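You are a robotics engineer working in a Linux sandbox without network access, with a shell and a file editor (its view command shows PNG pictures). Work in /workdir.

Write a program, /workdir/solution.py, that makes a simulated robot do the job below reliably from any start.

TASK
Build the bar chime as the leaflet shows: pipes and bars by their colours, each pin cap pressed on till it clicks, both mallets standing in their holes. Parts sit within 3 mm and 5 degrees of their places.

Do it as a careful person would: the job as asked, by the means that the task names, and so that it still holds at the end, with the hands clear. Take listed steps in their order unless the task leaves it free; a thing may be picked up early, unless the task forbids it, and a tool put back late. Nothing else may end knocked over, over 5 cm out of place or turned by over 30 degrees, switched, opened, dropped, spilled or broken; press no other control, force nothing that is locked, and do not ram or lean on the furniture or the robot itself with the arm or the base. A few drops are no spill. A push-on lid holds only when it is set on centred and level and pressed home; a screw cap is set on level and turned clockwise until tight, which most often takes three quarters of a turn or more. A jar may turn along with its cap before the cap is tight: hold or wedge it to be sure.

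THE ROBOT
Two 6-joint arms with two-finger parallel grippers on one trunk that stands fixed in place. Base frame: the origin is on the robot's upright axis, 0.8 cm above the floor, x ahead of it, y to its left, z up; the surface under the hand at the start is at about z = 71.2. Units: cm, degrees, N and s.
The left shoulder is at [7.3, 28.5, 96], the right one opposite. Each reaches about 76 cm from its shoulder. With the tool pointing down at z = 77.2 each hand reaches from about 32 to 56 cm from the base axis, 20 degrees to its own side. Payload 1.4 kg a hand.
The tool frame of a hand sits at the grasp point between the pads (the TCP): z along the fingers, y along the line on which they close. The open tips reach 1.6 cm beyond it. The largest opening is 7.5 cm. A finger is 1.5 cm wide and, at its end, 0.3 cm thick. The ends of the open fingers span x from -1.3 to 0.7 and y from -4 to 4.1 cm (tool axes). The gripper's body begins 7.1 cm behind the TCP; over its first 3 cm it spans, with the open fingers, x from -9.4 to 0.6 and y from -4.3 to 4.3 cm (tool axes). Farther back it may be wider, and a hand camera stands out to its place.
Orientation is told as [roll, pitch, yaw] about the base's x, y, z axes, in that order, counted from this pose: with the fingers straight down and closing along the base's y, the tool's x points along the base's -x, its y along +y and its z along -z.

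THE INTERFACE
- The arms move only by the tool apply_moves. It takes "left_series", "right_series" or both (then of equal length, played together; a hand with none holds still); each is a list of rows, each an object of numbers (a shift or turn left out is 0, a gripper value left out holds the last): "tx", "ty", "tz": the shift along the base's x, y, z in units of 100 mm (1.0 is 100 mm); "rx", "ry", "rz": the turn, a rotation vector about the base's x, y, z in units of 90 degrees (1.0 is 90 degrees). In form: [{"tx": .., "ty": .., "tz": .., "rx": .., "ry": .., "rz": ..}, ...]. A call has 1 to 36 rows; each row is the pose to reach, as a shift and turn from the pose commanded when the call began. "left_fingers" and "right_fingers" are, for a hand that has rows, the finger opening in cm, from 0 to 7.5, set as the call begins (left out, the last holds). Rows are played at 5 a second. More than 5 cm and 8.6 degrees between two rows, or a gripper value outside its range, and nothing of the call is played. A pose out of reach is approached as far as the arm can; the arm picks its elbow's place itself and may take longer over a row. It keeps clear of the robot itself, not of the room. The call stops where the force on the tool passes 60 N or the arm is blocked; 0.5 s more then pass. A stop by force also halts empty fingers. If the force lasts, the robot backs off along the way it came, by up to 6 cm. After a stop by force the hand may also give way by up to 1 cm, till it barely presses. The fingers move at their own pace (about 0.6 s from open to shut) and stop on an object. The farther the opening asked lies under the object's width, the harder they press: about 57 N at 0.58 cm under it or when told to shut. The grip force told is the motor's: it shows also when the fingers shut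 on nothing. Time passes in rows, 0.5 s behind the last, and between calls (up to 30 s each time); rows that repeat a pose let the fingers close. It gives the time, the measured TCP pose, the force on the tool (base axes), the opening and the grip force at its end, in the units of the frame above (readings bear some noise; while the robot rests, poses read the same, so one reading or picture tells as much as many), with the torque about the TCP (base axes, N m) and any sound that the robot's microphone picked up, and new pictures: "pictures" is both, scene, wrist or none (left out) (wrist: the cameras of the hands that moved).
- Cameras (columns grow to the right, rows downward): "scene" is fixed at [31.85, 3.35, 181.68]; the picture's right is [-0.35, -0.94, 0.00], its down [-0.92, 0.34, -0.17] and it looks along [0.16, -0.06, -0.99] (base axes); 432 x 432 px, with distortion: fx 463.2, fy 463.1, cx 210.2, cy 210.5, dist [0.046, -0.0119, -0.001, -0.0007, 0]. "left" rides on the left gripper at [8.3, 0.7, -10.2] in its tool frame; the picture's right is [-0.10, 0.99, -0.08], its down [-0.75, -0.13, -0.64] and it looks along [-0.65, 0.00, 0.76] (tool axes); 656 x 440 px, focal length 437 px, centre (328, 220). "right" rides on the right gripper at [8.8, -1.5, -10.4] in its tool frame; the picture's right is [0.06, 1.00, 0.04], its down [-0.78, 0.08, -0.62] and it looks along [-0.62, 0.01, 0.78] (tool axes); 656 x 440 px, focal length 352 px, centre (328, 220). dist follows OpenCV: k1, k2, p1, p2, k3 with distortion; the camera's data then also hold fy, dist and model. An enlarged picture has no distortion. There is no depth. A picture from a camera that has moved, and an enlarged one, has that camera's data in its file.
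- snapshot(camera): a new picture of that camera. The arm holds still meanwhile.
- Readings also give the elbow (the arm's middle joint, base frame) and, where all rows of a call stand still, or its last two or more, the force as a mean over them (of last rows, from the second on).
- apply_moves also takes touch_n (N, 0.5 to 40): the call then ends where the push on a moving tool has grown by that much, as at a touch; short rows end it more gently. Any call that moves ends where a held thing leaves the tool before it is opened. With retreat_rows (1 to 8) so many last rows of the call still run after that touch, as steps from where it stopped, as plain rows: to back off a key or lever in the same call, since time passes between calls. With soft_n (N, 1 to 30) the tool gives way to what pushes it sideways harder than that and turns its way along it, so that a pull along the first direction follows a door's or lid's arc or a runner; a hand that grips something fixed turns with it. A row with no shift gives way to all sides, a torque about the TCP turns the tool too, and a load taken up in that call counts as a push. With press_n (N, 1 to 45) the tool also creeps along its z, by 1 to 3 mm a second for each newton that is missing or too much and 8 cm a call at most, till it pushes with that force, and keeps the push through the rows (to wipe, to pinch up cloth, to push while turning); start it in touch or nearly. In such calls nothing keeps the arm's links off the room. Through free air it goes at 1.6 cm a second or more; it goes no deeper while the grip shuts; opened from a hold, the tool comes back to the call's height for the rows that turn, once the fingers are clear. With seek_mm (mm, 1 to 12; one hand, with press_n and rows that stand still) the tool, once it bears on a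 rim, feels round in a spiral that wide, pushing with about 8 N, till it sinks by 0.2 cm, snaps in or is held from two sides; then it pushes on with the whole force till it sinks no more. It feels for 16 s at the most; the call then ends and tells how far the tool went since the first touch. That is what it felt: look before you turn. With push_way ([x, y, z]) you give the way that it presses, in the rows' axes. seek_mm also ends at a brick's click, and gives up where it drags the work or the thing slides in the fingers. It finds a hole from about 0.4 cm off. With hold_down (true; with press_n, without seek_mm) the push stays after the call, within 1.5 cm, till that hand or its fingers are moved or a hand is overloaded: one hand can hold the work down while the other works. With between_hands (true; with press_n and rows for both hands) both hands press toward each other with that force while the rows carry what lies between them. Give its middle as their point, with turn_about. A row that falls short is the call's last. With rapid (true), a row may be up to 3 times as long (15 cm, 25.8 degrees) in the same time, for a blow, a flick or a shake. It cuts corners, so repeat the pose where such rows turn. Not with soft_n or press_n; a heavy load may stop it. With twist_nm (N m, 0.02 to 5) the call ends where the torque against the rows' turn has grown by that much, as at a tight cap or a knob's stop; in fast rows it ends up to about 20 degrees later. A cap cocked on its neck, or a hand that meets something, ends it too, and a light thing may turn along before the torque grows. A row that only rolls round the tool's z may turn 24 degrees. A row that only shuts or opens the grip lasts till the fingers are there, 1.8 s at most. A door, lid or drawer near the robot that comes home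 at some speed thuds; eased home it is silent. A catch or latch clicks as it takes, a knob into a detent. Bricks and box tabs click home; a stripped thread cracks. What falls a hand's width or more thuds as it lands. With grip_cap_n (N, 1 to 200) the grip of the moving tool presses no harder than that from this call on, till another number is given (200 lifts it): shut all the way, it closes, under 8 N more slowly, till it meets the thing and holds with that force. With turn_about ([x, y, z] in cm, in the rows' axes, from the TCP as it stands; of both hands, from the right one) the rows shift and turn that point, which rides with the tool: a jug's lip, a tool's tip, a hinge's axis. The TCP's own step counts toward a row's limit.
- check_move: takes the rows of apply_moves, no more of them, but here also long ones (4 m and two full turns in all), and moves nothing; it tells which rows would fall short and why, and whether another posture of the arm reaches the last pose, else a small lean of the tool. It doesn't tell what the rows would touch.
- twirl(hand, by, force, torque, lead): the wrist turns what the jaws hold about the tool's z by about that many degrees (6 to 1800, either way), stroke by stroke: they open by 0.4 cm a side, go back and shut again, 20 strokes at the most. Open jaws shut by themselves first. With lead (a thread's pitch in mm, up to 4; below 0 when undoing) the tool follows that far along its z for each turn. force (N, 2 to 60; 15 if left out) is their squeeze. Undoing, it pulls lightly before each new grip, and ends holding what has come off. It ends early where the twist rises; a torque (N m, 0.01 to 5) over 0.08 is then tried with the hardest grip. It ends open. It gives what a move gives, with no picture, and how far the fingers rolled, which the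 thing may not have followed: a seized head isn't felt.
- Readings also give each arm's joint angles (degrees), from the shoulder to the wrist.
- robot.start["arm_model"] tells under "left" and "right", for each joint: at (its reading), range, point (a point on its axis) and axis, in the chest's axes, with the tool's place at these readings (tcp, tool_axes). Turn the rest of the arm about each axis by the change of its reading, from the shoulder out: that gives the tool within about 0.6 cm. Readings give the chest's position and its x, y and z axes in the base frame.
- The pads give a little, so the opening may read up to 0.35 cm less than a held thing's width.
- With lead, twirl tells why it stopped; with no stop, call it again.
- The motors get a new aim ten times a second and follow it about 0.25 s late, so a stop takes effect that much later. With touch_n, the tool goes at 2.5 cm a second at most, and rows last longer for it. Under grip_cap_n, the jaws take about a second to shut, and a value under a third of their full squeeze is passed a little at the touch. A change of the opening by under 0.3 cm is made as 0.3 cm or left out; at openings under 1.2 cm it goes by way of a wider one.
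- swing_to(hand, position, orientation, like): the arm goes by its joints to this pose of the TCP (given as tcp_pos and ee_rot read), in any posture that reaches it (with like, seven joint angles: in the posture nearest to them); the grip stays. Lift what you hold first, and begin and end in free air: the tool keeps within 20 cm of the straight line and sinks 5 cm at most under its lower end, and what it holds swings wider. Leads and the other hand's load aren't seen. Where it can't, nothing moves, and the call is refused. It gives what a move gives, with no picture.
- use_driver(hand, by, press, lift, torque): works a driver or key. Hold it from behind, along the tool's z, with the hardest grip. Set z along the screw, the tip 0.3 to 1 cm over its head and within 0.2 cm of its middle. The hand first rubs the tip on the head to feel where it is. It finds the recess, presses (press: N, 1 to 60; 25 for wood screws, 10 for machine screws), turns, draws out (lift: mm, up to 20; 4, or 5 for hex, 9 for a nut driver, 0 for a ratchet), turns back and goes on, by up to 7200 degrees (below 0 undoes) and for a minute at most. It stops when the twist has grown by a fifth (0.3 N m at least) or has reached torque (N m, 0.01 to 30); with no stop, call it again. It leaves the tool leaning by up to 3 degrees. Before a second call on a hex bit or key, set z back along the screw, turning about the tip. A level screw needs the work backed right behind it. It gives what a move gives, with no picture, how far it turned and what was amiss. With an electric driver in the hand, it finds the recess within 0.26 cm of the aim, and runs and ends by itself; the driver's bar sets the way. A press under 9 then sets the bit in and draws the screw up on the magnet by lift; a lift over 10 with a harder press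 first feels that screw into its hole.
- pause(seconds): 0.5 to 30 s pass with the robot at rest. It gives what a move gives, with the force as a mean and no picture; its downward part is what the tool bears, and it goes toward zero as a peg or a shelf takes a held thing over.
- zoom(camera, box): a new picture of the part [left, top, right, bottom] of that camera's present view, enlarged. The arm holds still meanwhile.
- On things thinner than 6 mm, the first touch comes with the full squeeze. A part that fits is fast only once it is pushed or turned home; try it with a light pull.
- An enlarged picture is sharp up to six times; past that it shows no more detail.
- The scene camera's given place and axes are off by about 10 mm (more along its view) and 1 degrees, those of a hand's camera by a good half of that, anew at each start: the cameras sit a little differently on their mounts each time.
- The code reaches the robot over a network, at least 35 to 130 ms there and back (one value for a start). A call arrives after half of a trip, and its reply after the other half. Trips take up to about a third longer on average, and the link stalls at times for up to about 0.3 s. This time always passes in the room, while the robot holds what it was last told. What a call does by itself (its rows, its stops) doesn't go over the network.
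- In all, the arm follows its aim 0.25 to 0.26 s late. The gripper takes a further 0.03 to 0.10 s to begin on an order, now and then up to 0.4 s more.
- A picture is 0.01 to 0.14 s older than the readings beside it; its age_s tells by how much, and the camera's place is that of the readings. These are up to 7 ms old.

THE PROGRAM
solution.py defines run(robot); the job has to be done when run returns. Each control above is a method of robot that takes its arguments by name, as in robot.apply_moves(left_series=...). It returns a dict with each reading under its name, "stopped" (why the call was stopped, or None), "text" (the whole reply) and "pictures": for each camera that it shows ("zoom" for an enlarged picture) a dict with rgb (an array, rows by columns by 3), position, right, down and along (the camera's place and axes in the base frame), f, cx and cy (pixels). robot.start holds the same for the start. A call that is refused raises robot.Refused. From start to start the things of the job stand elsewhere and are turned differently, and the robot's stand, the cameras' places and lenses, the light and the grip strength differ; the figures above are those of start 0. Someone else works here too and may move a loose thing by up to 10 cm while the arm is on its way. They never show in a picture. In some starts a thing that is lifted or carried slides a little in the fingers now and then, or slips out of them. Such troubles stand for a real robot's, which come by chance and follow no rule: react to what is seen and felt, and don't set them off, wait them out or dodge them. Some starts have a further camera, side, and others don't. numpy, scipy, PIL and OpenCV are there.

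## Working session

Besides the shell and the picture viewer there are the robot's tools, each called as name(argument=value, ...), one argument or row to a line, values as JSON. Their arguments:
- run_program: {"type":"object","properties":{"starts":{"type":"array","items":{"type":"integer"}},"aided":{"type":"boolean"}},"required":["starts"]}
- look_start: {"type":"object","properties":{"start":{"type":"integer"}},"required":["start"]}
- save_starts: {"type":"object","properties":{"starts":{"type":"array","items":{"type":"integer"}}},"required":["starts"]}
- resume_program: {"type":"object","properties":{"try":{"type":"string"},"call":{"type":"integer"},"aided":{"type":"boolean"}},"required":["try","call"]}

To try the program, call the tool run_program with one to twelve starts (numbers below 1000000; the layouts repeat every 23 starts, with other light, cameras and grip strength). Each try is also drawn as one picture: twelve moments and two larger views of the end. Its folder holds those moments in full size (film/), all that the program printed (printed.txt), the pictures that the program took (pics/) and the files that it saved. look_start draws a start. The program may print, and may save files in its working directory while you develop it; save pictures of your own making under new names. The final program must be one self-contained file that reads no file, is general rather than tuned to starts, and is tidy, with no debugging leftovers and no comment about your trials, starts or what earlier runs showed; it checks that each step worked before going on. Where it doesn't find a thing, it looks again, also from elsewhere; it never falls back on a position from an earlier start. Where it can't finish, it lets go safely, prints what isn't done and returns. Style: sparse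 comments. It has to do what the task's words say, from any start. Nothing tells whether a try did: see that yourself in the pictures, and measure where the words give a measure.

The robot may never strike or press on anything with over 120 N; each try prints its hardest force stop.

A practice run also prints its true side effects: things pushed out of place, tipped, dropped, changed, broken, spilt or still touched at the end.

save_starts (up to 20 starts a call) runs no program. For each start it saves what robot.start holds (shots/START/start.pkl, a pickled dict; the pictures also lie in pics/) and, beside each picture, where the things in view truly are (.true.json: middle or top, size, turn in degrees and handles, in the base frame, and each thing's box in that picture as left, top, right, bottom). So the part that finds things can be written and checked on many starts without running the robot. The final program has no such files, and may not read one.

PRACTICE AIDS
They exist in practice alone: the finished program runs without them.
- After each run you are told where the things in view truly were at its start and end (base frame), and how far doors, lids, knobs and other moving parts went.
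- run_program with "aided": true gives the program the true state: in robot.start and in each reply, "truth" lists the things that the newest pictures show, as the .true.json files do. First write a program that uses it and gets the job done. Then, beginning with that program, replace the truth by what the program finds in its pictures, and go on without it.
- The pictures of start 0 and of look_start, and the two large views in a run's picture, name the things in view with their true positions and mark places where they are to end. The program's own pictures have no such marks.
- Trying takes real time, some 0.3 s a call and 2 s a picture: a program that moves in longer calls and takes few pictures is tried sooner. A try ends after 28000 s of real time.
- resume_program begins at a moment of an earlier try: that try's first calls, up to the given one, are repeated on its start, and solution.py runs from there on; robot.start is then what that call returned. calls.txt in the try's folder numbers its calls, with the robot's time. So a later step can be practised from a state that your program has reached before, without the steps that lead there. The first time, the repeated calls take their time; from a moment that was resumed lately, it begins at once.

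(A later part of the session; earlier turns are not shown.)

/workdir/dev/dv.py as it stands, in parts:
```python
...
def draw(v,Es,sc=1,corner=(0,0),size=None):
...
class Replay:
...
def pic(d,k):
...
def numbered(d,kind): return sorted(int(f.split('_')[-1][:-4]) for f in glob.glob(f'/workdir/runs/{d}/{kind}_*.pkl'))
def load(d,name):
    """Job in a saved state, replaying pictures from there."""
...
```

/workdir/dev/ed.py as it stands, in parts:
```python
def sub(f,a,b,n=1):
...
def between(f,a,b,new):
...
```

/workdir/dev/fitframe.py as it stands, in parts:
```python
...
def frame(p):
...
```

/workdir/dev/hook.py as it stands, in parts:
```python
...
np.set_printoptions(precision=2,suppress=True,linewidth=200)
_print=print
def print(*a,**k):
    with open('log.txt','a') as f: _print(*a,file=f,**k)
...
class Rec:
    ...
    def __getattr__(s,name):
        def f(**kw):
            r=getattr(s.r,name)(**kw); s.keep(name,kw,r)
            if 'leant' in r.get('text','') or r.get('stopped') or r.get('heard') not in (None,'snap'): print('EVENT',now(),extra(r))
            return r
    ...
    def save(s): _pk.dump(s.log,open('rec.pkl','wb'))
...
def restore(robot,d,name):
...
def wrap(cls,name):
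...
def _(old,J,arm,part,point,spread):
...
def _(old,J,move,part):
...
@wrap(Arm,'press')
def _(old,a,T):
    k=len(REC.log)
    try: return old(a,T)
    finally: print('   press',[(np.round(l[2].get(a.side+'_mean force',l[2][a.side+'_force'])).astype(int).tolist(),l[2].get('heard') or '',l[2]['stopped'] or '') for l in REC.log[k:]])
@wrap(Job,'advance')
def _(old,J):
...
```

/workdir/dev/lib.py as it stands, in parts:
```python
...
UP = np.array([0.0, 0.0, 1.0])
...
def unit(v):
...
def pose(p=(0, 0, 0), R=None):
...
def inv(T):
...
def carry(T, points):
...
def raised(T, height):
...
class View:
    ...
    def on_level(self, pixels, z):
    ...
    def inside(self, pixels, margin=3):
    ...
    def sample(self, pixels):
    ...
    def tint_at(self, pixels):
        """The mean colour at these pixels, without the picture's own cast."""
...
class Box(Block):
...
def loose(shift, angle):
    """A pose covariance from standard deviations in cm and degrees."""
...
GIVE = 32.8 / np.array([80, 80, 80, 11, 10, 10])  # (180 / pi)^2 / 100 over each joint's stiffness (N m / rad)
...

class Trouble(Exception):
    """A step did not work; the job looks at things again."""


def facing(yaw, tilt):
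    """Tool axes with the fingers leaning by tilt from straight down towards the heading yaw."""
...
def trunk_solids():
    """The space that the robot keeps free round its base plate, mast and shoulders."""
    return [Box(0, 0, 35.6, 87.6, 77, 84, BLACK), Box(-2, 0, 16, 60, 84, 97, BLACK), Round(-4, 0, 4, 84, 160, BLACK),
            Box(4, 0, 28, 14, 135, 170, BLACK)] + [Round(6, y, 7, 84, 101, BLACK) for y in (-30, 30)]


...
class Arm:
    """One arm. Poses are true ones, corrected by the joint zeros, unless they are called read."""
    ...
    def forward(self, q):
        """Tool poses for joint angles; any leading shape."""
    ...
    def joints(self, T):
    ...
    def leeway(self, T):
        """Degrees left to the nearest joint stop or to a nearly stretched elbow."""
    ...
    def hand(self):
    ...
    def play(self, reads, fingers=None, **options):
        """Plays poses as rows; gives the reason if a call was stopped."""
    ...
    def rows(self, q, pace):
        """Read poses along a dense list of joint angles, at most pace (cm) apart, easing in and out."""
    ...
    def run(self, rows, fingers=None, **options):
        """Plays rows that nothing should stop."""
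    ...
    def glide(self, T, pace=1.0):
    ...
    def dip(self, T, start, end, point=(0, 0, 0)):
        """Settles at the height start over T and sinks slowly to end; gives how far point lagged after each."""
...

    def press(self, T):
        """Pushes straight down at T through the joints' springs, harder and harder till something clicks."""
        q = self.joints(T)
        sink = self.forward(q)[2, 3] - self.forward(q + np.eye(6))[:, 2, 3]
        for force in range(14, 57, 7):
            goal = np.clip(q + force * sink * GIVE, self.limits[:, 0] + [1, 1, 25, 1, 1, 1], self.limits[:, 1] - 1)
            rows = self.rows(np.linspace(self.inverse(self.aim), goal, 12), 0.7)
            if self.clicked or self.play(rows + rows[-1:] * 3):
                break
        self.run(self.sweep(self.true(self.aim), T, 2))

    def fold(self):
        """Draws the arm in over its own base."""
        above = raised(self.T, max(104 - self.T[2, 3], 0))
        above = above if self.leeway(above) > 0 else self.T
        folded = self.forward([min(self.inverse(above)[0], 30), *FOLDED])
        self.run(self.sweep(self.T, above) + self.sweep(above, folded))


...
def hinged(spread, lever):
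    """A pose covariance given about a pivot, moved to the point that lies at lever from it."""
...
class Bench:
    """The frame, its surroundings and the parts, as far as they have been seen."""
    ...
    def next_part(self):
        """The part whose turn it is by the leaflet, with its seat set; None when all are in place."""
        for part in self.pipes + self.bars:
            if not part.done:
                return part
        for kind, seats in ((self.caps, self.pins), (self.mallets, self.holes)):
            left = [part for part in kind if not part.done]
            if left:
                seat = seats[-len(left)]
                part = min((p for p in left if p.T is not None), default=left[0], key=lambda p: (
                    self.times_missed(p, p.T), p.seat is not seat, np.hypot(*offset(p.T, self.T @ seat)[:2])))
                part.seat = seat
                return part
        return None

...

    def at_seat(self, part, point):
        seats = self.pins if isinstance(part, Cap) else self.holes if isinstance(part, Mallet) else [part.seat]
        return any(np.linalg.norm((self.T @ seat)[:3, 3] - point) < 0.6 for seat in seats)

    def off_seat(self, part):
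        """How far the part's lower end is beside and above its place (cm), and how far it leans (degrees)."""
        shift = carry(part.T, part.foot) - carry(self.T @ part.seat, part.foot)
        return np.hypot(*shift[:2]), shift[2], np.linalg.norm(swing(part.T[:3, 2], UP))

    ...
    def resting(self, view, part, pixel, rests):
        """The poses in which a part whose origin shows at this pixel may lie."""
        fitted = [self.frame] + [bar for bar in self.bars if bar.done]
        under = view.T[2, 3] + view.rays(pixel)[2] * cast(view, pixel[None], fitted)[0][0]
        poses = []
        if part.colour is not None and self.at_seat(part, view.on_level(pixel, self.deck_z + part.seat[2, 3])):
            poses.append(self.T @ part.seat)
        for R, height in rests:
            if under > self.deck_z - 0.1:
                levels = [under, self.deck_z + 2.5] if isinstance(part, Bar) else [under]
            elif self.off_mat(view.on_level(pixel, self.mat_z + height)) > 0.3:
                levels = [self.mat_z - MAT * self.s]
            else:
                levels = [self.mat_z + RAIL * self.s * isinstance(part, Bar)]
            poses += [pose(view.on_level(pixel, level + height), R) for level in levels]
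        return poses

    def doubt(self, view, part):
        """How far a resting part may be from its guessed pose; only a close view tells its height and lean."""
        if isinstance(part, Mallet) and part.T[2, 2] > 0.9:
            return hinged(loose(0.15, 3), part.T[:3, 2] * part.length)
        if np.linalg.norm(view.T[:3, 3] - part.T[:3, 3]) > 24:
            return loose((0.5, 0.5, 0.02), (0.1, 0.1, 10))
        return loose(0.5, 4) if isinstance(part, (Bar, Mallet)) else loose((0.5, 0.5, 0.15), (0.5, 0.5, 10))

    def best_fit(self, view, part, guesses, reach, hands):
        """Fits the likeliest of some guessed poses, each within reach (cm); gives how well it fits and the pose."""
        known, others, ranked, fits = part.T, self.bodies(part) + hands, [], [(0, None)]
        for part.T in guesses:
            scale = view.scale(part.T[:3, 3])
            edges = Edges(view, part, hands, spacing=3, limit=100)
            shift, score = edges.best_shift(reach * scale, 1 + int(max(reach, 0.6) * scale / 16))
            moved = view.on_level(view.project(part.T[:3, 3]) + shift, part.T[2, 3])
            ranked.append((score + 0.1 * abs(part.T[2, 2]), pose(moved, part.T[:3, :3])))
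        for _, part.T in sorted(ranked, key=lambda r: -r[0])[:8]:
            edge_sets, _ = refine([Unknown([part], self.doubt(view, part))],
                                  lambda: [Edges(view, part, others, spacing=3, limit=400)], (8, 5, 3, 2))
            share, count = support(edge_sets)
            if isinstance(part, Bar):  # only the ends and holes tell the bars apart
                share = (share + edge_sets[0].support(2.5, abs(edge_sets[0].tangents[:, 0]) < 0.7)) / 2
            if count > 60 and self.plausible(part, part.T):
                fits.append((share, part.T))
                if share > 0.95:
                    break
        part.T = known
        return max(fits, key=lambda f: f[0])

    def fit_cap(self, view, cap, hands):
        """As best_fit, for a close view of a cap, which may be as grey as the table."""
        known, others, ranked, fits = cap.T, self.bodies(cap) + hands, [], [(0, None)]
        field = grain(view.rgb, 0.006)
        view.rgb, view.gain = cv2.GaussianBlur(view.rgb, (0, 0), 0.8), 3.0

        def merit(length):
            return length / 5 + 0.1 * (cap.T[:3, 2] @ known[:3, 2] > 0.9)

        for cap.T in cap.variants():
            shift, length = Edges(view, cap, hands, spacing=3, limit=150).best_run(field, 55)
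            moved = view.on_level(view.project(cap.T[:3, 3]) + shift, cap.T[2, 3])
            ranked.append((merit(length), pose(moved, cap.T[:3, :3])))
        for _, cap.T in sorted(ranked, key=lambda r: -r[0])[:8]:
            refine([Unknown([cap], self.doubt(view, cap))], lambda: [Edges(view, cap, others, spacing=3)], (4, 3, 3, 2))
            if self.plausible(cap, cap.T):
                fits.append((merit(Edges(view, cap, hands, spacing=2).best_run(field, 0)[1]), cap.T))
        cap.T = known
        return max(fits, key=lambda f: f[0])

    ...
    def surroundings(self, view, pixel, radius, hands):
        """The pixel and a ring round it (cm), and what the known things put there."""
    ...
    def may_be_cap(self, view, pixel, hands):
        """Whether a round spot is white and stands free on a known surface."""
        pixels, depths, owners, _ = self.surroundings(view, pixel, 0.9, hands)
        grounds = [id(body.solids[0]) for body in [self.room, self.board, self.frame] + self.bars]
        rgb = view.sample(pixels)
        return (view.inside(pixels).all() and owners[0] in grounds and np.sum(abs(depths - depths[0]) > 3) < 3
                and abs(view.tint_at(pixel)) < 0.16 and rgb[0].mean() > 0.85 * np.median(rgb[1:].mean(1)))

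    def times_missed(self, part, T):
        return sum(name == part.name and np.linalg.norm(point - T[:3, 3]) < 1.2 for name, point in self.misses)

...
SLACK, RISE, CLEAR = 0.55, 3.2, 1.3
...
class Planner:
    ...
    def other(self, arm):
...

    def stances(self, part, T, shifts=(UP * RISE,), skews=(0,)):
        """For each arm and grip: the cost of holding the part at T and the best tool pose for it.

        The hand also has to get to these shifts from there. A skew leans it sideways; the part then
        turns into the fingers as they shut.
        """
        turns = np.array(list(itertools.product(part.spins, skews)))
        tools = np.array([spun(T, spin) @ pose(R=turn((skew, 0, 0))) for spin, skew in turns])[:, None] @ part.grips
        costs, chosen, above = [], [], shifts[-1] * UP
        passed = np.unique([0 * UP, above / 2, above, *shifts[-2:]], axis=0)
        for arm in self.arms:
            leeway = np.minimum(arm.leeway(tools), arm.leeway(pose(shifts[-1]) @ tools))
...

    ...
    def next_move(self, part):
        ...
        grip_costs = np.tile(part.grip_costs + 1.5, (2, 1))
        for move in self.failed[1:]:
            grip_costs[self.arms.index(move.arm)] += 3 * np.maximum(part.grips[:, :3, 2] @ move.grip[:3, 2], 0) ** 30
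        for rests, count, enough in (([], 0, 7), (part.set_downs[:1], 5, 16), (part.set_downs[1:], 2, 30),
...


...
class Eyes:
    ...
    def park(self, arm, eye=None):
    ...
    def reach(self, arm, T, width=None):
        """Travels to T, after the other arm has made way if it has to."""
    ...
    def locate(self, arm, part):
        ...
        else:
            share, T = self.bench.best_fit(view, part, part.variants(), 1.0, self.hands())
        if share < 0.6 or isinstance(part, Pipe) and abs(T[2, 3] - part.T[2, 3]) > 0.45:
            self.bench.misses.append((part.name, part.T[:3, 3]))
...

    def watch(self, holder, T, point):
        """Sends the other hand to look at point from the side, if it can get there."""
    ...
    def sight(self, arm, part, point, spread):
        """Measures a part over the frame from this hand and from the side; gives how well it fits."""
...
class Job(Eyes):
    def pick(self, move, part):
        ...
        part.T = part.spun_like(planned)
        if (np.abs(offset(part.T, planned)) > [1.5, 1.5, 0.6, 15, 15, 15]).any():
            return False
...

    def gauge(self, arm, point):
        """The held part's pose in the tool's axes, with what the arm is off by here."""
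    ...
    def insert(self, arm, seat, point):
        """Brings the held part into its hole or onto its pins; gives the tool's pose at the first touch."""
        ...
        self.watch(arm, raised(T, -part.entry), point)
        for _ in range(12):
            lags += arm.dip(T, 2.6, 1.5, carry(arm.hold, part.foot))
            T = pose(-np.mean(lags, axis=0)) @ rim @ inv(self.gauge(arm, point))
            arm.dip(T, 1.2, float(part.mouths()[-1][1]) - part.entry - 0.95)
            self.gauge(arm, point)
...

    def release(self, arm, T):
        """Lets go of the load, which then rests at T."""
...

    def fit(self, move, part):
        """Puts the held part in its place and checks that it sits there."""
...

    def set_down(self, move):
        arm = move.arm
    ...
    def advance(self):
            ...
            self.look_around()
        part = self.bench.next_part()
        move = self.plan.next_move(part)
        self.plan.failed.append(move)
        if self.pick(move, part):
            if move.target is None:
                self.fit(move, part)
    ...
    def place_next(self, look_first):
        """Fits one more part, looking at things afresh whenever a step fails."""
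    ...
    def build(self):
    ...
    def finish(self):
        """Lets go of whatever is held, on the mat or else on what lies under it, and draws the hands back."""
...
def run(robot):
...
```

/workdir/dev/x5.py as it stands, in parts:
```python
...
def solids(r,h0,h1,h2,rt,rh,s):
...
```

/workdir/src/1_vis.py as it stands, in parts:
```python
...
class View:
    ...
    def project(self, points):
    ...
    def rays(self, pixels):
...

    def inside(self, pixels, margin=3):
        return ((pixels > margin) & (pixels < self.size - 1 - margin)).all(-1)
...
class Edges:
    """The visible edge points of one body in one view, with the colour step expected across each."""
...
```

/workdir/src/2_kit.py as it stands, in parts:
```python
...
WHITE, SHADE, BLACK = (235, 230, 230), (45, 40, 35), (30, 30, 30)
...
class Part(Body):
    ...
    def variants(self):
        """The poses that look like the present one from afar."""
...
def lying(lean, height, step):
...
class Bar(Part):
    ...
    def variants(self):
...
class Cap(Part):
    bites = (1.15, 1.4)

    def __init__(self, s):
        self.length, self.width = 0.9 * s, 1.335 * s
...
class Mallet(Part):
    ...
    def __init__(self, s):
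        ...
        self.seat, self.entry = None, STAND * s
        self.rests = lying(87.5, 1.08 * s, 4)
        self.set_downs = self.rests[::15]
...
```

```bash
cd /workdir/dev && cat > e1.py <<'E'
from ed import *
f='src/3_arm.py'
sub(f,"Box(0, 0, 35.6, 87.6, 77, 84, BLACK)","Box(0, 0, 37, 87.6, 77, 84.7, BLACK)")
sub(f,"\n\n\nclass Trouble","\nTIP = np.array([0.55, 0, 1.6])\n\n\nclass Trouble")
between(f,"    def press(self, T):","    def fold(self",'''    def pushing(self, T, point, forces):
        """Joint angles at which the joints' springs push point straight down while the tool stays at T."""
        q = self.joints(T)
        sink = (self.forward(q) - self.forward(q + np.eye(6)))[:, 2] @ [*point, 1]
        low, high = self.limits.T
        return np.clip(q + np.outer(forces, sink * GIVE), low + [1, 1, 25, 1, 1, 1], high - 1)

    def press(self, T, point, forces):
        """Pushes and eases off, with one force after the other till something clicks; gives whether it did."""
        for force in forces:
            q = self.pushing(T, point, np.linspace(0, force, 36))
            if not self.clicked:
                self.play(self.rows(q[:-3], force / 25) + list(self.forward(q[-3:])) + self.rows(q[::-1], 3.5))
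        return self.clicked

''')
f='src/4_bench.py'
sub(f,"            if not part.done:\n                part.T, part.seat","            if not part.done and not self.on_pin(part):\n                part.T, part.seat")
between(f,"    def at_seat(self","    def off_seat",'''    def seats(self, part):
        """The poses in which such a part can sit in the frame."""
        return self.T @ (self.pins if isinstance(part, Cap) else self.holes if isinstance(part, Mallet) else [part.seat])

    def at_seat(self, part, point):
        return np.linalg.norm(self.seats(part)[:, :3, 3] - point, axis=1).min() < 0.6

    def on_pin(self, part):
        """Whether the part is a cap that stands on the pin that it is meant for."""
        known = isinstance(part, Cap) and part.T is not None and part.seat is not None
        return known and max(self.off_seat(part)[:2]) < 0.6

''')
between(f,"        poses = []\n        if part.colour is not None and self.at_seat","        for R, height in rests:","        poses = [T for T in self.seats(part) if np.linalg.norm(view.on_level(pixel, T[2, 3]) - T[:3, 3]) < 0.6]\n")
between(f,"        pixels, depths, owners, _ = self.surroundings(view, pixel, 0.9","    def times_missed",'''        pixels, depths, owners, drawn = self.surroundings(view, pixel, 0.9, hands)
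        grounds = [id(body.solids[0]) for body in [self.room, self.board, self.frame] + self.bars]
        stands = owners[0] in grounds or self.at_seat(self.caps[0], view.on_level(pixel, self.deck_z + self.pins[0][2, 3]))
        rgb = view.sample(pixels)
        return (stands and view.inside(pixels).all() and np.sum(abs(depths - depths[0]) > 3.5) < 3
                and abs(view.tint_at(0.6 * pixel + 0.4 * pixels)) < 0.16
                and rgb[0].mean() > 0.85 * np.median(rgb[1:].mean(1)))

''')
sub(f,"pixels, depths, owners, drawn =","pixels, depths, owners, _ =")
f='src/5_plan.py'
sub(f,"""        for move in self.failed[1:]:
            grip_costs[self.arms.index(move.arm)] += 3 * np""","""        for k, move in enumerate(self.failed):
            grip_costs[self.arms.index(move.arm)] += 4 * k * np""")
sub(f,"    def stances(self",'''    def pushes(self, point):
        """Arms and tool poses with the shut fingertips on point, those that strain the joints least first."""
        found = []
        for arm, tilt in itertools.product(self.arms, (10, 17, 24, 31, 38, 45)):
            T = pose(point, facing(np.degrees(np.arctan2(*(point - arm.base)[1::-1])), tilt)) @ pose(-TIP)
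            if min(arm.leeway(T), arm.leeway(raised(T, RISE))) > 2:
                found.append((np.abs(arm.pushing(T, TIP, 1) - arm.joints(T)).sum(), arm, T))
        if not found:
            raise Trouble("no hand reaches the pin cap")
        return [push[1:] for push in sorted(found, key=lambda push: push[0])]

    def stances(self''')
f='src/7_job.py'
between(f,"        for _ in range(12):","            arm.dip(T, 1.2",'''        observer = self.plan.other(arm) if self.watching else arm
        depth = unit((point - (observer.T @ observer.mount)[:3, 3]) * [1, 1, 0])  # the way that is seen least well
        for trim in (0, 0, 0, 0.2, -0.2, 0, 0.1, -0.1, 0.35, -0.35, 0, 0.5, -0.5):
            lags += arm.dip(T, 2.6, 1.5, carry(arm.hold, part.foot))
            T = pose(trim * depth - np.mean(lags, axis=0)) @ rim @ inv(self.gauge(arm, point))
''')
between(f,"    def fit(self, move","    def set_down",'''    def straighten(self, arm, T, seat, point):
        """Stands the held mallet on the floor of its hole, with its head right over it."""
        mallet = arm.load
        for tries_left in (3, 2, 1, 0):
            arm.run(arm.rows(arm.pushing(T, arm.hold[:3, 3], np.linspace(0, 2.2, 12)), 0.3))
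            arm.hold = inv(arm.T) @ seat
            self.sight(arm, mallet, point, mallet.in_socket)
            error = (mallet.T - seat)[:3, 3] * [1, 1, 0]
            if np.linalg.norm(error) < 0.2 or not tries_left:
                return
            T = pose(-0.8 * np.clip(error, -0.5, 0.5)) @ T
            arm.dip(T, 1.0, 0)

    def check(self, arm, part, point):
        """Looks whether a part that was let go sits in its place."""
        spread = hinged(loose(0.3, 3), UP * part.length)
        if isinstance(part, Mallet):
            spread = part.in_socket
            self.park(arm)
        share = self.sight(arm, part, point, spread)
        beside, above, lean = self.bench.off_seat(part)
        if share < 0.4 or max(beside, above) > 0.25 + 0.05 * max(len(self.plan.failed) - 3, 0) or lean > 4:
            raise Trouble(f"the {part.name} doesn't sit in its place")
        part.done = True

    def fit(self, move, part):
        """Puts the held part in its place."""
        arm, seat = move.arm, raised(move.place @ inv(move.grip), -part.drop)
        point = carry(seat, part.foot) + UP * part.entry
        arm.clicked = False
        home = raised(self.insert(arm, seat, point), part.drop - part.entry)
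        arm.glide(home, 0.5)
        if isinstance(part, Cap):
            part.done = arm.press(home, arm.hold[:3, 3], [24])
        if isinstance(part, Mallet):
            self.straighten(arm, home, seat, point)
        self.release(arm, seat)
        if not isinstance(part, Cap):
            self.check(arm, part, point)

    def push_home(self, cap):
        """Presses a cap that is too tight for the grip with the shut fingertips till it clicks."""
        cap.T = self.bench.T @ cap.seat
        point = carry(cap.T, cap.foot) + UP * cap.entry
        pushes = self.plan.pushes(carry(cap.T, cap.high * UP))
        arm, T = pushes[cap.pushed % len(pushes)]
        cap.pushed += 1
        arm.clicked = False
        self.reach(arm, raised(T, RISE), 0)
        self.watch(arm, T, point)
        lags = arm.dip(T, 2.6, 1.5, TIP)
        if self.sight(arm, cap, point, loose(0.15, 1)) < 0.55 or not self.bench.on_pin(cap):
            self.bench.misses.append((cap.name, point))
            cap.T = None
            raise Trouble("the pin cap is not on its pin")
        T = pose(((arm.T @ arm.hold - cap.T)[:3, 3] - np.mean(lags, axis=0))) @ T
        arm.dip(T, 1.2, -0.2)
        cap.done = arm.press(T, TIP, [38, 50, 60])
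        arm.glide(raised(T, RISE))

''')
sub(f,"""        part = self.bench.next_part()
        move = self""","""        part = self.bench.next_part()
        if self.bench.on_pin(part):
            self.push_home(part)
            return part.done
        move = self""")
f='src/4_bench.py'
between(f,'''        """How far the part's lower end is beside''',"        return np.hypot(*shift","""        \"\"\"How far the part's middle is beside and above its place (cm), and how far it leans (degrees).\"\"\"
        shift = (part.T - self.T @ part.seat) @ [0, 0, (part.low[2] + part.high[2]) / 2, 1]
""")
f='src/2_kit.py'
sub(f,"    bites = (1.15, 1.4)\n","    bites = (1.15, 1.4)\n    pushed = 0\n")
sub(f,"        self.rests = lying(87.5","        self.in_socket = hinged(loose((0.06, 0.06, 0.3), 3), UP * (self.length - self.entry / 2))\n        self.rests = lying(87.5")
f='dev/hook.py'
between(f,"def _(old,a,T):","@wrap(Job,'advance')",'''def _(old,a,T,p,F):
    k=len(REC.log)
    try: return old(a,T,p,F)
    finally: print('   press',a.side[0],round(np.degrees(np.arccos(-T[2,2]))),[(f,l[2].get('heard') or '',l[2]['stopped'] or '') for f,l in zip(F*3,REC.log[k:])],a.clicked)
''')
sub(f,"            r=getattr(s.r,name)(**kw);","            if len(s.log)>LIMIT: raise RuntimeError('dev call limit')\n            r=getattr(s.r,name)(**kw);")
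sub(f,"_print=print\n","_print=print; LIMIT=1150\n")
sub('dev/s.py','''f=re.findall(r"(-?\\d+)\\], '(\\w*)'",l); out[-1]+='!'+next((a for a,b in f if b),'none')''','''f=re.findall(r"\\((\\d+), '(\\w*)'",l); out[-1]+='!'+next((a for a,b in f if b),'T' if 'True' in l else 'no')''')
E
python e1.py; cat ../src/*.py > lib.py; cat > m7.py <<'E'
def main(robot):
    global LIMIT; LIMIT=480
    J,S=restore(robot,'/workdir/runs/025_start11','397')
    for k in range(6): J.place_next(False)
    J.build(); J.finish(); print('The bar chime')
E
cd ..; ./build.sh dev/hook.py dev/m7.py; python -c "import ast;ast.parse(open('solution.py').read())"; python -m pyflakes solution.py 2>/dev/null | head
```

```text
(no output)
```

resume_program(
  try="025_start11",
  call=397,
)

```text
start 11: the program ran to its end; ended at 1644 s after 438 calls; force stops 0; side effects: none; picture: runs/027_start11/film.png
truly, at the start (base frame, cm): red collared pipe middle [54.8, -7.4, 76.1], turned -67.0 degrees; red tone bar middle [27.4, 32.6, 73.8], turned -59.0 degrees; orange collared pipe middle [61.0, -12.4, 75.7], turned -17.0 degrees; orange tone bar middle [21.9, 41.9, 73.8], turned -59.0 degrees; yellow collared pipe middle [58.6, -18.5, 75.3], turned -115.0 degrees; yellow tone bar middle [30.2, 28.0, 73.8], turned -59.0 degrees; green collared pipe middle [47.7, -8.1, 74.9], turned 60.0 degrees; green tone bar middle [24.7, 37.3, 73.8], turned -59.0 degrees; blue collared pipe middle [54.3, -14.2, 74.6], turned 122.0 degrees; blue tone bar middle [38.3, 10.9, 73.8], turned -158.0 degrees; purple collared pipe middle [63.5, -15.7, 74.2], turned -102.0 degrees; purple tone bar middle [35.5, 5.6, 73.8], turned -158.0 degrees; chime mallet middle [62.6, -2.8, 80.9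], turned -59.0 degrees; chime mallet middle [66.8, -10.0, 80.9], turned -59.0 degrees; pin cap middle [37.5, -10.4, 71.9], turned -145.0 degrees; pin cap middle [43.7, -11.4, 73.2], turned -177.0 degrees
truly, at the end (base frame, cm): red collared pipe middle [46.5, 26.3, 77.7], turned -23.0 degrees; red tone bar middle [46.4, 26.3, 82.0], turned -59.0 degrees; orange collared pipe middle [48.4, 22.9, 78.1], turned -20.0 degrees; orange tone bar middle [48.5, 22.9, 82.0], turned -59.0 degrees; yellow collared pipe middle [50.5, 19.5, 78.5], turned -78.0 degrees; yellow tone bar middle [50.5, 19.5, 82.0], turned -59.0 degrees; green collared pipe middle [52.5, 16.0, 79.0], turned 78.0 degrees; green tone bar middle [52.6, 16.0, 82.0], turned -59.0 degrees; blue collared pipe middle [54.6, 12.7, 79.2], turned 156.0 degrees; blue tone bar middle [54.6, 12.6, 82.0], turned -59.0 degrees; purple collared pipe middle [56.7, 9.2, 79.6], turned -78.0 degrees; purple tone bar middle [56.7, 9.1, 82.0], turned -59.0 degrees; chime mallet middle [48.9, 31.6, 85.8], turned -29.0 degrees; chime mallet middle [62.4, 8.8, 85.8], turned -30.0 degrees; pin cap middle [42.0, 23.7, 83.1], turned -119.0 degrees; pin cap middle [44.3, 20.4, 83.1], turned -145.0 degrees
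The bar chime
calls 439 real 1222 cpu 93 MB 363
```

```bash
cd /workdir/dev && python s.py 027; grep -E "press|EVENT|Look|Trace" ../runs/027_start11/log.txt | cut -c1-200; sed -n '/mallet/,$p' ../runs/027_start11/log.txt | grep -E "sight|mallet" | cut -c1-125; cat u1.py mk.py
```

```text
027_start11 397:Cl10.!no.!38 428:Cl25.!no.!50 460:Cr39..!no.!50 502:Cr39.!no.!38 535:Cr39.!no.!38 568:Cr39...........!no.!38 694:Ml50. 724:Mr60 [mallet is not where it was.] 740:Mr60 [mallet is not where it was.] 755:Ml80. [mallet doesn't sit in its place.] 798:Ml50.~ OK
   press l 11 [(24, '', '')] False
   press l 10 [(38, 'snap', '')] True
   press l 27 [(24, '', '')] False
   press l 10 [(38, '', ''), (50, 'snap', '')] True
   press r 39 [(24, '', '')] False
   press l 10 [(38, '', ''), (50, 'snap', '')] True
   press r 41 [(24, '', '')] False
   press l 10 [(38, 'snap', '')] True
   press r 39 [(24, '', '')] False
   press l 10 [(38, 'snap', '')] True
   press r 41 [(24, '', '')] False
   press l 17 [(38, 'snap', '')] True
Looking again: the mallet is not where it was.
Looking again: the mallet is not where it was.
Looking again: the mallet doesn't sit in its place.
694 mallet left (50, 0, 0.5)  1426.6
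   sight 708  [1.0, 1.0, 0.97, 0.92, 0.85, 0.86] foot [0.48 0.01 1.93] lean [-2.  -0.3] dhold [-0.1 -0.  -0.   0.  -1.9  0.3]
   sight 713  [1.0, 0.99, 0.77, 0.58, 0.89, 0.83] foot [-0.01 -0.07 -0.83] lean [ 0.4 -0.1] dhold [ 0.   0.  -0.  -0.   0.4  
   sight 718  [0.99, 0.99, 0.69, 0.75, 0.86, 0.83] foot [ 0.03 -0.08 -2.79] lean [ 0.4 -0. ] dhold [ 0.1  0.1  0.2 -0.   0.6 
   sight 724  [0.91, 0.99, 0.89, 0.87, 0.88, 0.83] foot [ 0.02 -0.04 -2.8 ] lean [-0.7 -0.4] dhold  lag [-0.08 -0.24 -0.07]
724 mallet right (60, 0, 0.5)  1459.1
Looking again: the mallet is not where it was.
740 mallet right (60, 0, 0.5)  1498.4
Looking again: the mallet is not where it was.
755 mallet left (80, 0, 0.5)  1493.3
   sight 769  [0.97, 0.87, 0.81, 0.0, 0.82, 0.88] foot [-0.48  0.19  1.76] lean [ 0.8 -0.8] dhold [-0.  -0.  -0.  -0.1  1.   
   sight 774  [0.97, 0.89, 0.79, 0.0, 0.82, 0.89] foot [-0.05 -0.01 -0.79] lean [ 0.2 -0.3] dhold [ 0.   0.   0.  -0.1  0.1  
   sight 779  [0.97, 0.92, 0.78, 0.0, 0.82, 0.84] foot [ 0.01  0.   -2.78] lean [ 0.1 -0.5] dhold [ 0.1  0.   0.2 -0.1  0.4  
   sight 785  [0.0, 0.86, 0.88, 0.8, 0.84, 0.76] foot [ 0.06 -0.   -2.77] lean [-1.1 -1.8] dhold  lag [0.16 0.01 0.08]
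Looking again: the mallet doesn't sit in its place.
798 mallet left (50, 0, 0.5)  1571.1
   sight 812  [1.0, 0.87, 0.87, 0.0, 0.81, 0.88] foot [0.29 0.09 1.48] lean [-2.1  0.1] dhold [-0.  -0.  -0.1 -0.4 -2.4  0.4]
   sight 817 ALT [1.0, 0.89, 0.44, 0.0, 0.82, 0.86] foot [-0.06  0.   -0.32] lean [ 1.6 -0.8] dhold [-0.   0.   0.  -0.4  2.3
   sight 822  [1.0, 0.86, 0.0, 0.0, 0.84, 0.85] foot [-0.06  0.06 -2.78] lean [ 0.7 -0.8] dhold [-0.  -0.1  0.3 -0.4  1.1  0.
   sight 828  [1.0, 0.92, 0.0, 0.0, 0.83, 0.86] foot [-0.03  0.05 -2.8 ] lean [-0.2 -0.5] dhold [ 0.2  0.   0.2 -0.5  0.1  0.
   sight 834  [0.0, 0.92, 0.82, 0.79, 0.85, 0.77] foot [-0.01  0.03 -2.77] lean [-0.4 -0.8] dhold  lag [-0.    0.    0.05]
from dv import *
ims=[];lab=[]
for name,v,B in mosaics(sys.argv[1] if len(sys.argv)>1 else '*'):
    t0=time.time(); B.search(v,[]); tr=truth(int(name[4:6])); out=[]
    for p in B.parts:
        if p.done: continue
        if p.T is None: out.append('MISSING '+p.name); continue
        c=carry(p.T,(p.low+p.high)/2); E=Edges(v,p,B.bodies(),3); E.match(2)
        d=min([np.linalg.norm(c-t['centre']) for t in tr if set(p.name.split())<=set(t['name'].split())]+[99])
        if isinstance(p,Cap): ims.append(crop(v,[],p.T[:3,3],24,1.2))
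        elif d>1.6 or E.support()<.65 or p.T[2,2]<.995: out.append(f"{p.name} {E.support()*100:.0f}"+(f'!{d:.1f}' if d>1.6 else '')+(f'^{np.degrees(np.arccos(p.T[2,2])):.0f}' if p.T[2,2]<.999 else ''))
    print(name,f'{time.time()-t0:.0f}s',*out,sep=' | ')
mont(ims,30,out='/workdir/m%s.png'%(sys.argv[2] if len(sys.argv)>2 else ''))
from dv import *
def put(name,v,F,s,done):
    v.rgb=np.clip(v.rgb,0,255).astype(np.uint8); pickle.dump((v.__dict__,F,s,done),open(f'ms/{name}.pkl','wb'))
if len(sys.argv)==1:
    OUT=pickle.load(open('cal7.pkl','rb')); SV=pickle.load(open('sv7.pkl','rb'))
    for i,o in OUT.items():
        L=pickle.load(open(f'../runs/007_start{i}/log.pkl','rb')); v=View(L[0]['pic']); v.sharpen([View(e['pic']) for e in L[2:7]]); v.T=SV[i]; put(f'007_{i:02d}_000',v,o['F'],o['s'],{})
for d in [x.split('/')[-1] for g in (sys.argv[1:] or ['020','023']) for x in glob.glob(f'../runs/{g}*')]:
    seen=set()
    for n in surveys(d):
        S=pickle.load(open(f'../runs/{d}/st_{n}.pkl','rb')); done={k:p[0] for k,p in enumerate(S['parts']) if p[1]}
        if len(done) in seen: continue
        seen.add(len(done)); J,v=mosaic(d,n); B=J.bench
        if d=='023_start10':
            aim_roughly(v,B.frame,[],90,(-3,0,3),(-.03,0,.03)); refine([Unknown([v],loose(3,3))],lambda:[Edges(v,B.frame,[B.board])],(10,6,3,2)); refine([Unknown([v],loose(1,1))],lambda:[Edges(v,b,B.bodies()) for b in (B.frame,B.board)],(4,2,2))
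        put(f'{d[:3]}_{int(d[9:]):02d}_{n:03d}',v,B.T,B.s,done)
```

```bash
cd /workdir/dev; sed -n '/^568 pin/,/press/p' ../runs/027_start11/log.txt | cut -c1-165 | sed 's/np.float64//' | awk 'NR<20 || /sight/' ; cat > x9.py <<'E'
from dv import *
d='027_start11'; ims=[]
for n in numbered(d,'lo')[-4:-2]:
    S=pickle.load(open(f'../runs/{d}/lo_{n}.pkl','rb')); v=pic(d,S['k']); B=Bench(S['F'],S['s']); p=B.parts[S['part']]; p.T=S['parts'][S['part']][0]
    a=Arm(Replay('/workdir/runs/025_start11'),('left','right')[S['arm']]); a.zero,a.mount=S['arms'][S['arm']][:2]; a.read,a.width=S['reads'][S['arm']]; v.T=a.T@a.mount
    E=Edges(v,p,[a.hand()],3); ims.append(draw(v,[E],.6)); s,T=B.best_fit(v,p,p.variants(),1.,[a.hand()]); print(s,None if T is None else (T-p.T)[:3,3]); p.T=T if T is not None else p.T; ims.append(draw(v,[Edges(v,p,[a.hand()],3)],.6))
top=np.hstack(ims); o=[cv2.imread(f)[...,::-1] for f in sorted(glob.glob(f'../runs/{d}/o5[89]*.jpg'))[:2]]
Image.fromarray(np.vstack([cv2.resize(top,(o[0].shape[1],int(top.shape[0]*o[0].shape[1]/top.shape[1])))]+o)).save('../m.png')
E
python x9.py
```

```text
568 pin cap right (39, 0, 1.15)  1159.7
   dip (2.4, -0.15) [-0.06  0.02 -0.08] [-0.03  0.08  0.28]
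   moved [-0.43 -0.04 -0.31] width -0.16 hold [0.04 0.   0.06 0.   0.16 0.  ]
   dip (2.6, 1.5) [-0.   -0.05 -0.12] [-0.07  0.05  0.33]
   sight 582  [0.93, 0.94, 0.8, 0.79] foot [-0.06  0.01  2.15] lean [0.8 0.8] dhold [ 0.  -0.  -0.1 -0.   1.3  0.1] lag [-0.06  0.05  0.33]
   dip (1.2, (-0.95)) [-0.05  0.09 -0.25] [0.04 0.01 0.87]
   sight 586  [0.81, 0.39, 0.86, 0.92] foot [ 0.06  0.1  -0.15] lean [-0.2 -0.1] dhold [-0.   0.   0.1  0.   0.2 -0. ] lag [0.06 0.02 0.86]
   dip (2.6, 1.5) [-0.05 -0.01 -0.09] [-0.    0.08  0.45]
   sight 590  [0.9, 0.97, 0.83, 0.75] foot [-0.04  0.19  1.85] lean [-0.3 -0.6] dhold [ 0.  -0.  -0.1 -0.2 -0.4  0.1] lag [0.01 0.08 0.44]
   dip (1.2, (-0.95)) [-0.05 -0.01 -0.06] [-0.03  0.04  0.89]
   sight 594  [0.78, 0.47, 0.86, 0.92] foot [ 0.05  0.01 -0.24] lean [-0.6 -0.3] dhold [-0.   0.   0.   0.  -0.3 -0. ] lag [-0.01  0.05  0.89]
   dip (2.6, 1.5) [-0.09 -0.04 -0.3 ] [-0.05 -0.    0.16]
   sight 598  [0.86, 1.0, 0.82, 0.78] foot [-0.01 -0.03  1.46] lean [-0.3  0.6] dhold [-0.  -0.   0.   0.4  0.6 -0.4] lag [-0.04 -0.    0.16]
   dip (1.2, (-0.95)) [-0.    0.04  0.  ] [-0.    0.09  0.78]
   sight 602  [0.84, 0.42, 0.88, 0.89] foot [ 0.03  0.07 -0.22] lean [ 0.1 -0.5] dhold [ 0.  -0.  -0.  -0.4  0.   0.4] lag [0.02 0.09 0.77]
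   dip (2.6, 1.5) [0.07 0.04 0.06] [0.06 0.07 0.45]
   sight 606  [0.93, 1.0, 0.84, 0.76] foot [0.09 0.04 1.91] lean [ 0.3 -0.5] dhold [ 0.   0.  -0.   0.   0.2 -0. ] lag [0.06 0.07 0.43]
   dip (1.2, (-0.95)) [-0.   -0.06 -0.09] [0.31 0.27 1.13]
   sight 610  [0.77, 0.61, 0.82, 0.83] foot [0.59 0.15 0.04] lean [-1.1 -0.9] dhold [-0.  -0.   0.   0.   0.1 -0. ] lag [0.36 0.31 1.11]
   sight 614  [0.89, 0.97, 0.82, 0.76] foot [ 0.17 -0.04  1.78] lean [-0.4 -0.2] dhold [ 0.   0.  -0.   0.3 -0.3 -0.3] lag [0.02 0.09 0.38]
   sight 618  [0.88, 0.58, 0.88, 0.88] foot [0.2  0.54 0.04] lean [-0.7 -0.7] dhold [-0.   0.   0.  -0.1  0.6  0. ] lag [0.33 0.39 1.14]
   sight 622  [0.89, 0.97, 0.85, 0.77] foot [-0.09  0.19  1.72] lean [-0.3 -0.3] dhold [ 0.1 -0.  -0.1 -0.2 -0.8  0.1] lag [0.07 0.08 0.38]
   sight 626  [0.86, 0.42, 0.89, 0.91] foot [ 0.1   0.01 -0.17] lean [ 0.  -0.4] dhold [-0.  -0.   0.1 -0.1  0.5  0.1] lag [0.07 0.05 0.95]
   sight 630  [0.86, 0.97, 0.86, 0.75] foot [0.1  0.01 1.68] lean [-0.1 -0.1] dhold [ 0.   0.  -0.   0.2 -0.2 -0.2] lag [0.07 0.08 0.33]
   sight 634  [0.78, 0.45, 0.9, 0.9] foot [ 0.04  0.02 -0.23] lean [-0.   0.2] dhold [-0.   0.   0.  -0.   0.2 -0. ] lag [-0.01  0.1   0.88]
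   sight 638  [0.9, 0.94, 0.86, 0.72] foot [0.16 0.   1.73] lean [ 0.  -0.3] dhold [ 0.  -0.  -0.  -0.2 -0.1  0. ] lag [0.13 0.06 0.38]
   sight 642  [0.84, 0.48, 0.86, 0.86] foot [ 0.05  0.   -0.25] lean [-0.4  0.3] dhold [-0.   0.   0.   0.3  0.1 -0.2] lag [0.11 0.04 0.88]
   sight 646  [0.92, 0.97, 0.84, 0.8] foot [-0.07  0.1   1.6 ] lean [-0.3  0.3] dhold [ 0.1 -0.  -0.1 -0.  -0.1 -0. ] lag [0.07 0.05 0.26]
   sight 650  [0.81, 0.59, 0.82, 0.8] foot [0.72 0.05 0.04] lean [-1.5 -1. ] dhold [-0.1  0.   0.1  0.2 -0.2 -0.2] lag [0.39 0.32 1.1 ]
   sight 654  [0.88, 0.97, 0.81, 0.8] foot [ 0.39 -0.23  1.81] lean [-0.1 -0.4] dhold [ 0.  -0.  -0.  -0.4  0.2  0.1] lag [0.1  0.05 0.41]
   sight 658  [0.89, 0.61, 0.82, 0.88] foot [0.09 0.57 0.05] lean [-1.1 -1.1] dhold [-0.   0.   0.1 -0.1  0.2  0.1] lag [0.34 0.36 1.19]
   sight 662  [0.89, 0.97, 0.83, 0.76] foot [-0.3   0.23  1.52] lean [ 0.4 -0.5] dhold [ 0.1 -0.  -0.1 -0.5 -0.   0.3] lag [0.02 0.07 0.19]
   sight 666  [0.83, 0.53, 0.87, 0.88] foot [ 0.01  0.03 -0.3 ] lean [-0.5 -0.1] dhold [-0.1 -0.   0.1  0.3 -0.3 -0.3] lag [0.01 0.01 0.79]
0.19444444444444445 [-3.42 -1.29 -0.05]
0.16666666666666666 [-4.52 -1.24 -0.09]
```

View /workdir/m.png

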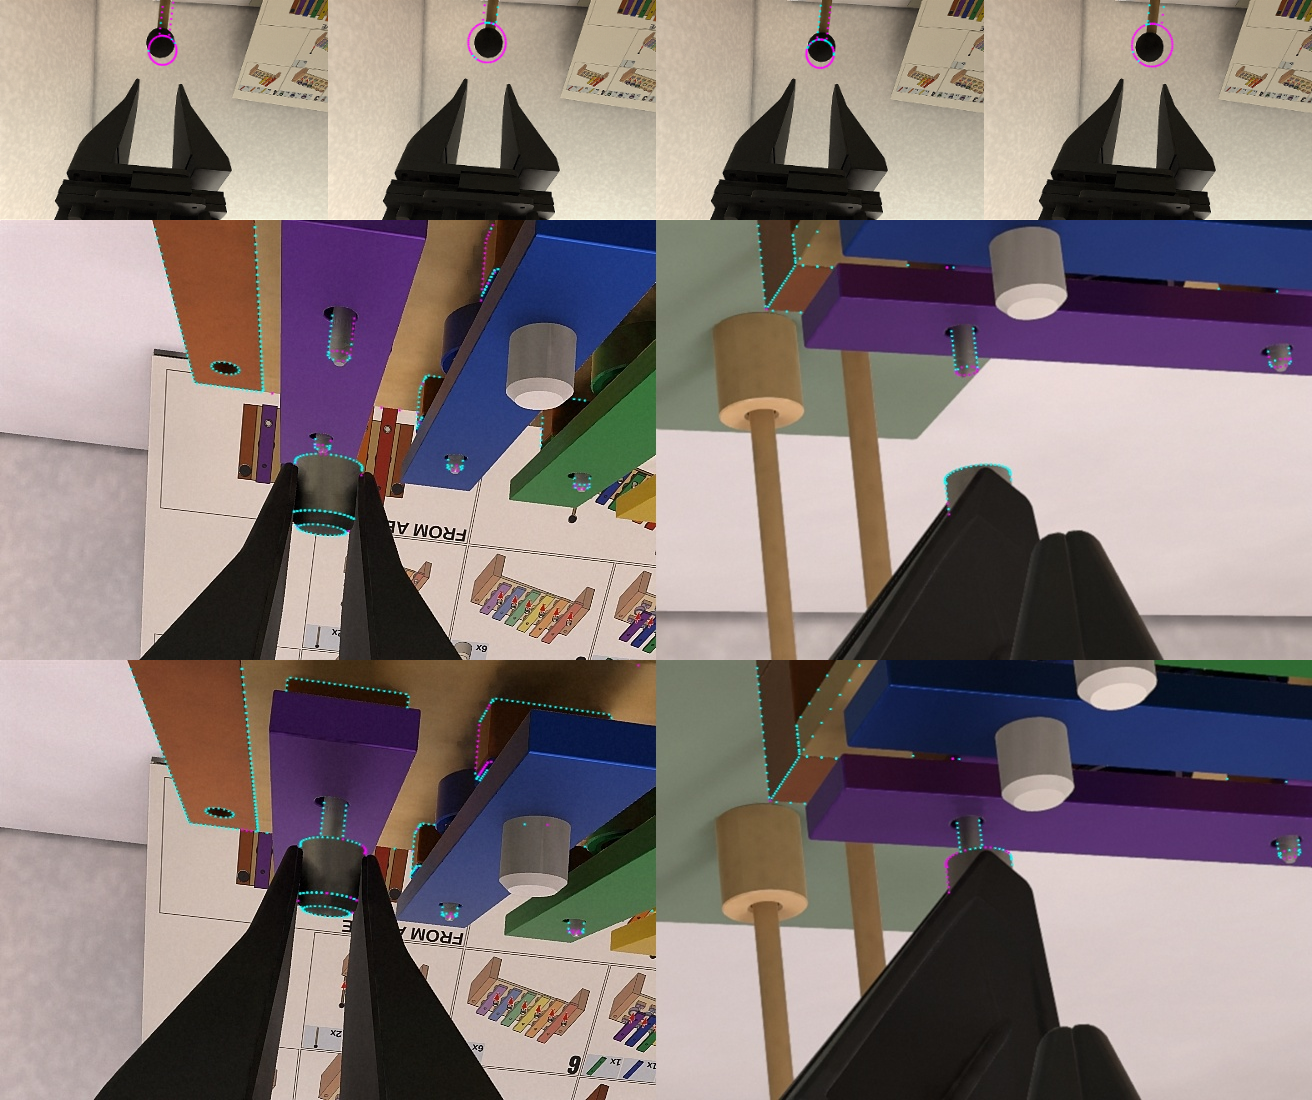

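```bash
cd /workdir/dev && cat > e1.py <<'E'
from ed import *
f='src/1_vis.py'
sub(f,"    def inside(self",'''    def shifted(self, T, shift):
        """T moved so that it shows so many pixels farther on, on its level rather than up or down."""
        eye, ray, weights = self.T[:3, 3], self.rays(self.project(T[:3, 3]) + shift), np.array([1, 1, 10])
        return pose(eye + ray * ((T[:3, 3] - eye) @ (weights * ray)) / (ray @ (weights * ray)), T[:3, :3])

    def inside(self''')
f='src/4_bench.py'
between(f,"            moved = view.on_level(view.project(part.T","        for _, part.T in sorted","            ranked.append((score + 0.1 * abs(part.T[2, 2]), view.shifted(part.T, shift)))\n")
between(f,"            moved = view.on_level(view.project(cap.T","        for _, cap.T in sorted","            ranked.append((merit(length), view.shifted(cap.T, shift)))\n")
between(f,"        if isinstance(part, Mallet) and part.T[2, 2] > 0.9:\n            return hinged","    def best_fit",'''        if np.linalg.norm(view.T[:3, 3] - part.T[:3, 3]) < 24:
            return loose(0.5, 4) if isinstance(part, (Bar, Mallet)) else loose((0.5, 0.5, 0.15), (0.5, 0.5, 10))
        if isinstance(part, Mallet) and part.T[2, 2] > 0.9:
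            return hinged(loose(0.15, 3), part.T[:3, 2] * part.length)
        return loose((0.5, 0.5, 0.02), (0.1, 0.1, 10))

''')
f='src/7_job.py'
sub(f,"""            self.gauge(arm, point)
            if self.entered""","""            self.gauge(arm, point)
            beside, above, _ = self.bench.off_seat(part)
            if isinstance(part, Cap) and beside < 0.18 and 0.1 < part.entry - above < 0.5:  # caught on the pin's tip
                arm.press(raised(T, -0.6), arm.hold[:3, 3], [9])
                self.gauge(arm, point)
            if arm.clicked or self.entered""")
sub(f,"> [1.5, 1.5, 0.6, 15, 15, 15]","> [1.5, 1.5, 0.8, 15, 15, 15]")
sub('src/6_eyes.py',"abs(T[2, 3] - part.T[2, 3]) > 0.45","abs(T[2, 3] - part.T[2, 3]) > 0.55")
E
python e1.py; cat ../src/*.py > lib.py; ls ../runs/027_start11 | grep -v -E "^(o[0-9]|si_|lo_|st_)"; python x9.py; python mk.py 025; (python x6.py; python u1.py '025*' 2) & python u1.py '0[02][037]*' 1; wait
```

```text
calls.txt
film
film.png
log.txt
pics
printed.txt
rec.pkl
solution.py
start.pkl
1.0 [-0.12 -0.26 -0.49]
1.0 [-0.21 -0.02 -0.47]
Pipe [0.73 0.8  0.86 0.95]
Bar [0.88 0.97 0.99 1.  ]
Mallet [0.97 0.99 1.   1.  ]
025_06_058 | 8s | red pipe 85!1.8 | orange pipe 85!1.8 | yellow pipe 86!2.1 | green pipe 88!2.1 | blue pipe 89!2.2 | purple pipe 77!1.8 | red bar 93!2.7 | orange bar 98!3.0 | yellow bar 98!2.6 | green bar 92!2.9 | blue bar 82!2.0 | purple bar 75!1.9 | mallet 95!2.4 | mallet 96!2.4
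025_06_202 | 4s | red bar 94!2.7 | orange bar 98!3.0 | yellow bar 97!2.6 | green bar 95!2.9 | blue bar 82!2.0 | purple bar 75!1.9 | mallet 95!2.4 | mallet 94!2.4
025_06_376 | 1s | mallet 96!2.5 | mallet 94!2.4
025_06_554 | 1s | mallet 96!2.5 | mallet 96!2.4
025_08_058 | 8s | orange pipe 72!1.9 | green pipe 66!1.8 | purple pipe 62!1.7 | mallet 95!1.8 | mallet 92!1.9
025_08_178 | 5s | purple pipe 74!1.7 | mallet 95!1.8 | mallet 92!1.9
025_08_244 | 3s | mallet 95!1.8 | mallet 91!1.9
025_08_387 | 1s | mallet 95!1.8 | mallet 92!1.9
025_08_612 | 1s | mallet 95!1.8 | mallet 91!1.9
025_08_712 | 2s | mallet 78!14.8
025_10_063 | 9s
025_10_148 | 7s | green pipe 92!7.1
025_10_212 | 6s
025_10_249 | 4s
025_10_397 | 1s
025_10_439 | 1s
025_10_484 | 1s
025_10_570 | 1s
025_10_675 | 1s
025_11_060 | 6s | red pipe 56 | green pipe 56 | blue pipe 57
025_11_1219 | 1s
025_11_1923 | 1s | MISSING pin cap
025_11_2165 | 1s | MISSING pin cap
025_11_2252 | 1s | MISSING pin cap
025_11_232 | 5s
025_11_397 | 1s
007_00_000 | 9s
007_01_000 | 10s
007_02_000 | 7s | blue pipe 60
007_03_000 | 9s
007_04_000 | 12s | green pipe 53 | MISSING mallet
007_05_000 | 9s | yellow bar 60
007_06_000 | 7s | red pipe 91!1.8 | orange pipe 85!1.9 | yellow pipe 90!2.2 | green pipe 89!2.1 | blue pipe 92!2.2 | purple pipe 91!1.8 | MISSING red bar | MISSING orange bar | yellow bar 74!2.7 | MISSING green bar | blue bar 89!2.1 | purple bar 78!2.0 | mallet 95!2.4 | mallet 95!2.4
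007_07_000 | 8s | red pipe 83!1.6 | green pipe 85!1.6
007_08_000 | 9s | red pipe 81!1.7 | orange pipe 81!2.1 | yellow pipe 86!1.7 | green pipe 86!1.9 | purple pipe 90!1.9 | mallet 94!1.9 | mallet 90!2.1
007_09_000 | 9s
007_10_000 | 7s | MISSING red bar | MISSING orange bar | yellow bar 64 | green bar 51!2.8
007_11_000 | 8s | red pipe 63 | green pipe 61
020_00_057 | 7s
020_00_137 | 7s | orange pipe 82!32.8
020_09_063 | 10s
020_09_404 | 1s
020_09_484 | 1s
020_09_541 | 1s
023_01_062 | 9s
023_01_390 | 1s
023_02_062 | 7s | blue pipe 55
023_02_190 | 5s | blue pipe 55
023_02_397 | 1s
023_02_497 | 1s
023_02_553 | 1s
023_03_062 | 7s | purple pipe 47
023_03_192 | 5s | purple pipe 51
023_03_272 | 3s
023_04_062 | 10s | green pipe 53 | MISSING mallet
023_04_111 | 9s | green pipe 56 | MISSING mallet
023_08_058 | 7s | orange pipe 70!1.8 | green pipe 68!1.7 | purple pipe 61!1.7 | mallet 95!1.7 | mallet 92!1.9
023_08_365 | 1s | mallet 95!1.7 | mallet 91!1.8
023_10_063 | 10s
023_10_204 | 5s
023_10_411 | 1sTraceback (most recent call last):
  File "/workdir/dev/u1.py", line 4, in <module>
    t0=time.time(); B.search(v,[]); tr=truth(int(name[4:6])); out=[]
                                       ~~~~~^^^^^^^^^^^^^^^^
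  File "/workdir/dev/dv.py", line 46, in truth
    t=json.load(open(f'/workdir/shots/{i}/pics/000_scene.true.json')); return t['things'] if isinstance(t,dict) and 'things' in t else t
                ~~~~^^^^^^^^^^^^^^^^^^^^^^^^^^^^^^^^^^^^^^^^^^^^^^^^
FileNotFoundError: [Errno 2] No such file or directory: '/workdir/shots/24/pics/000_scene.true.json'
```

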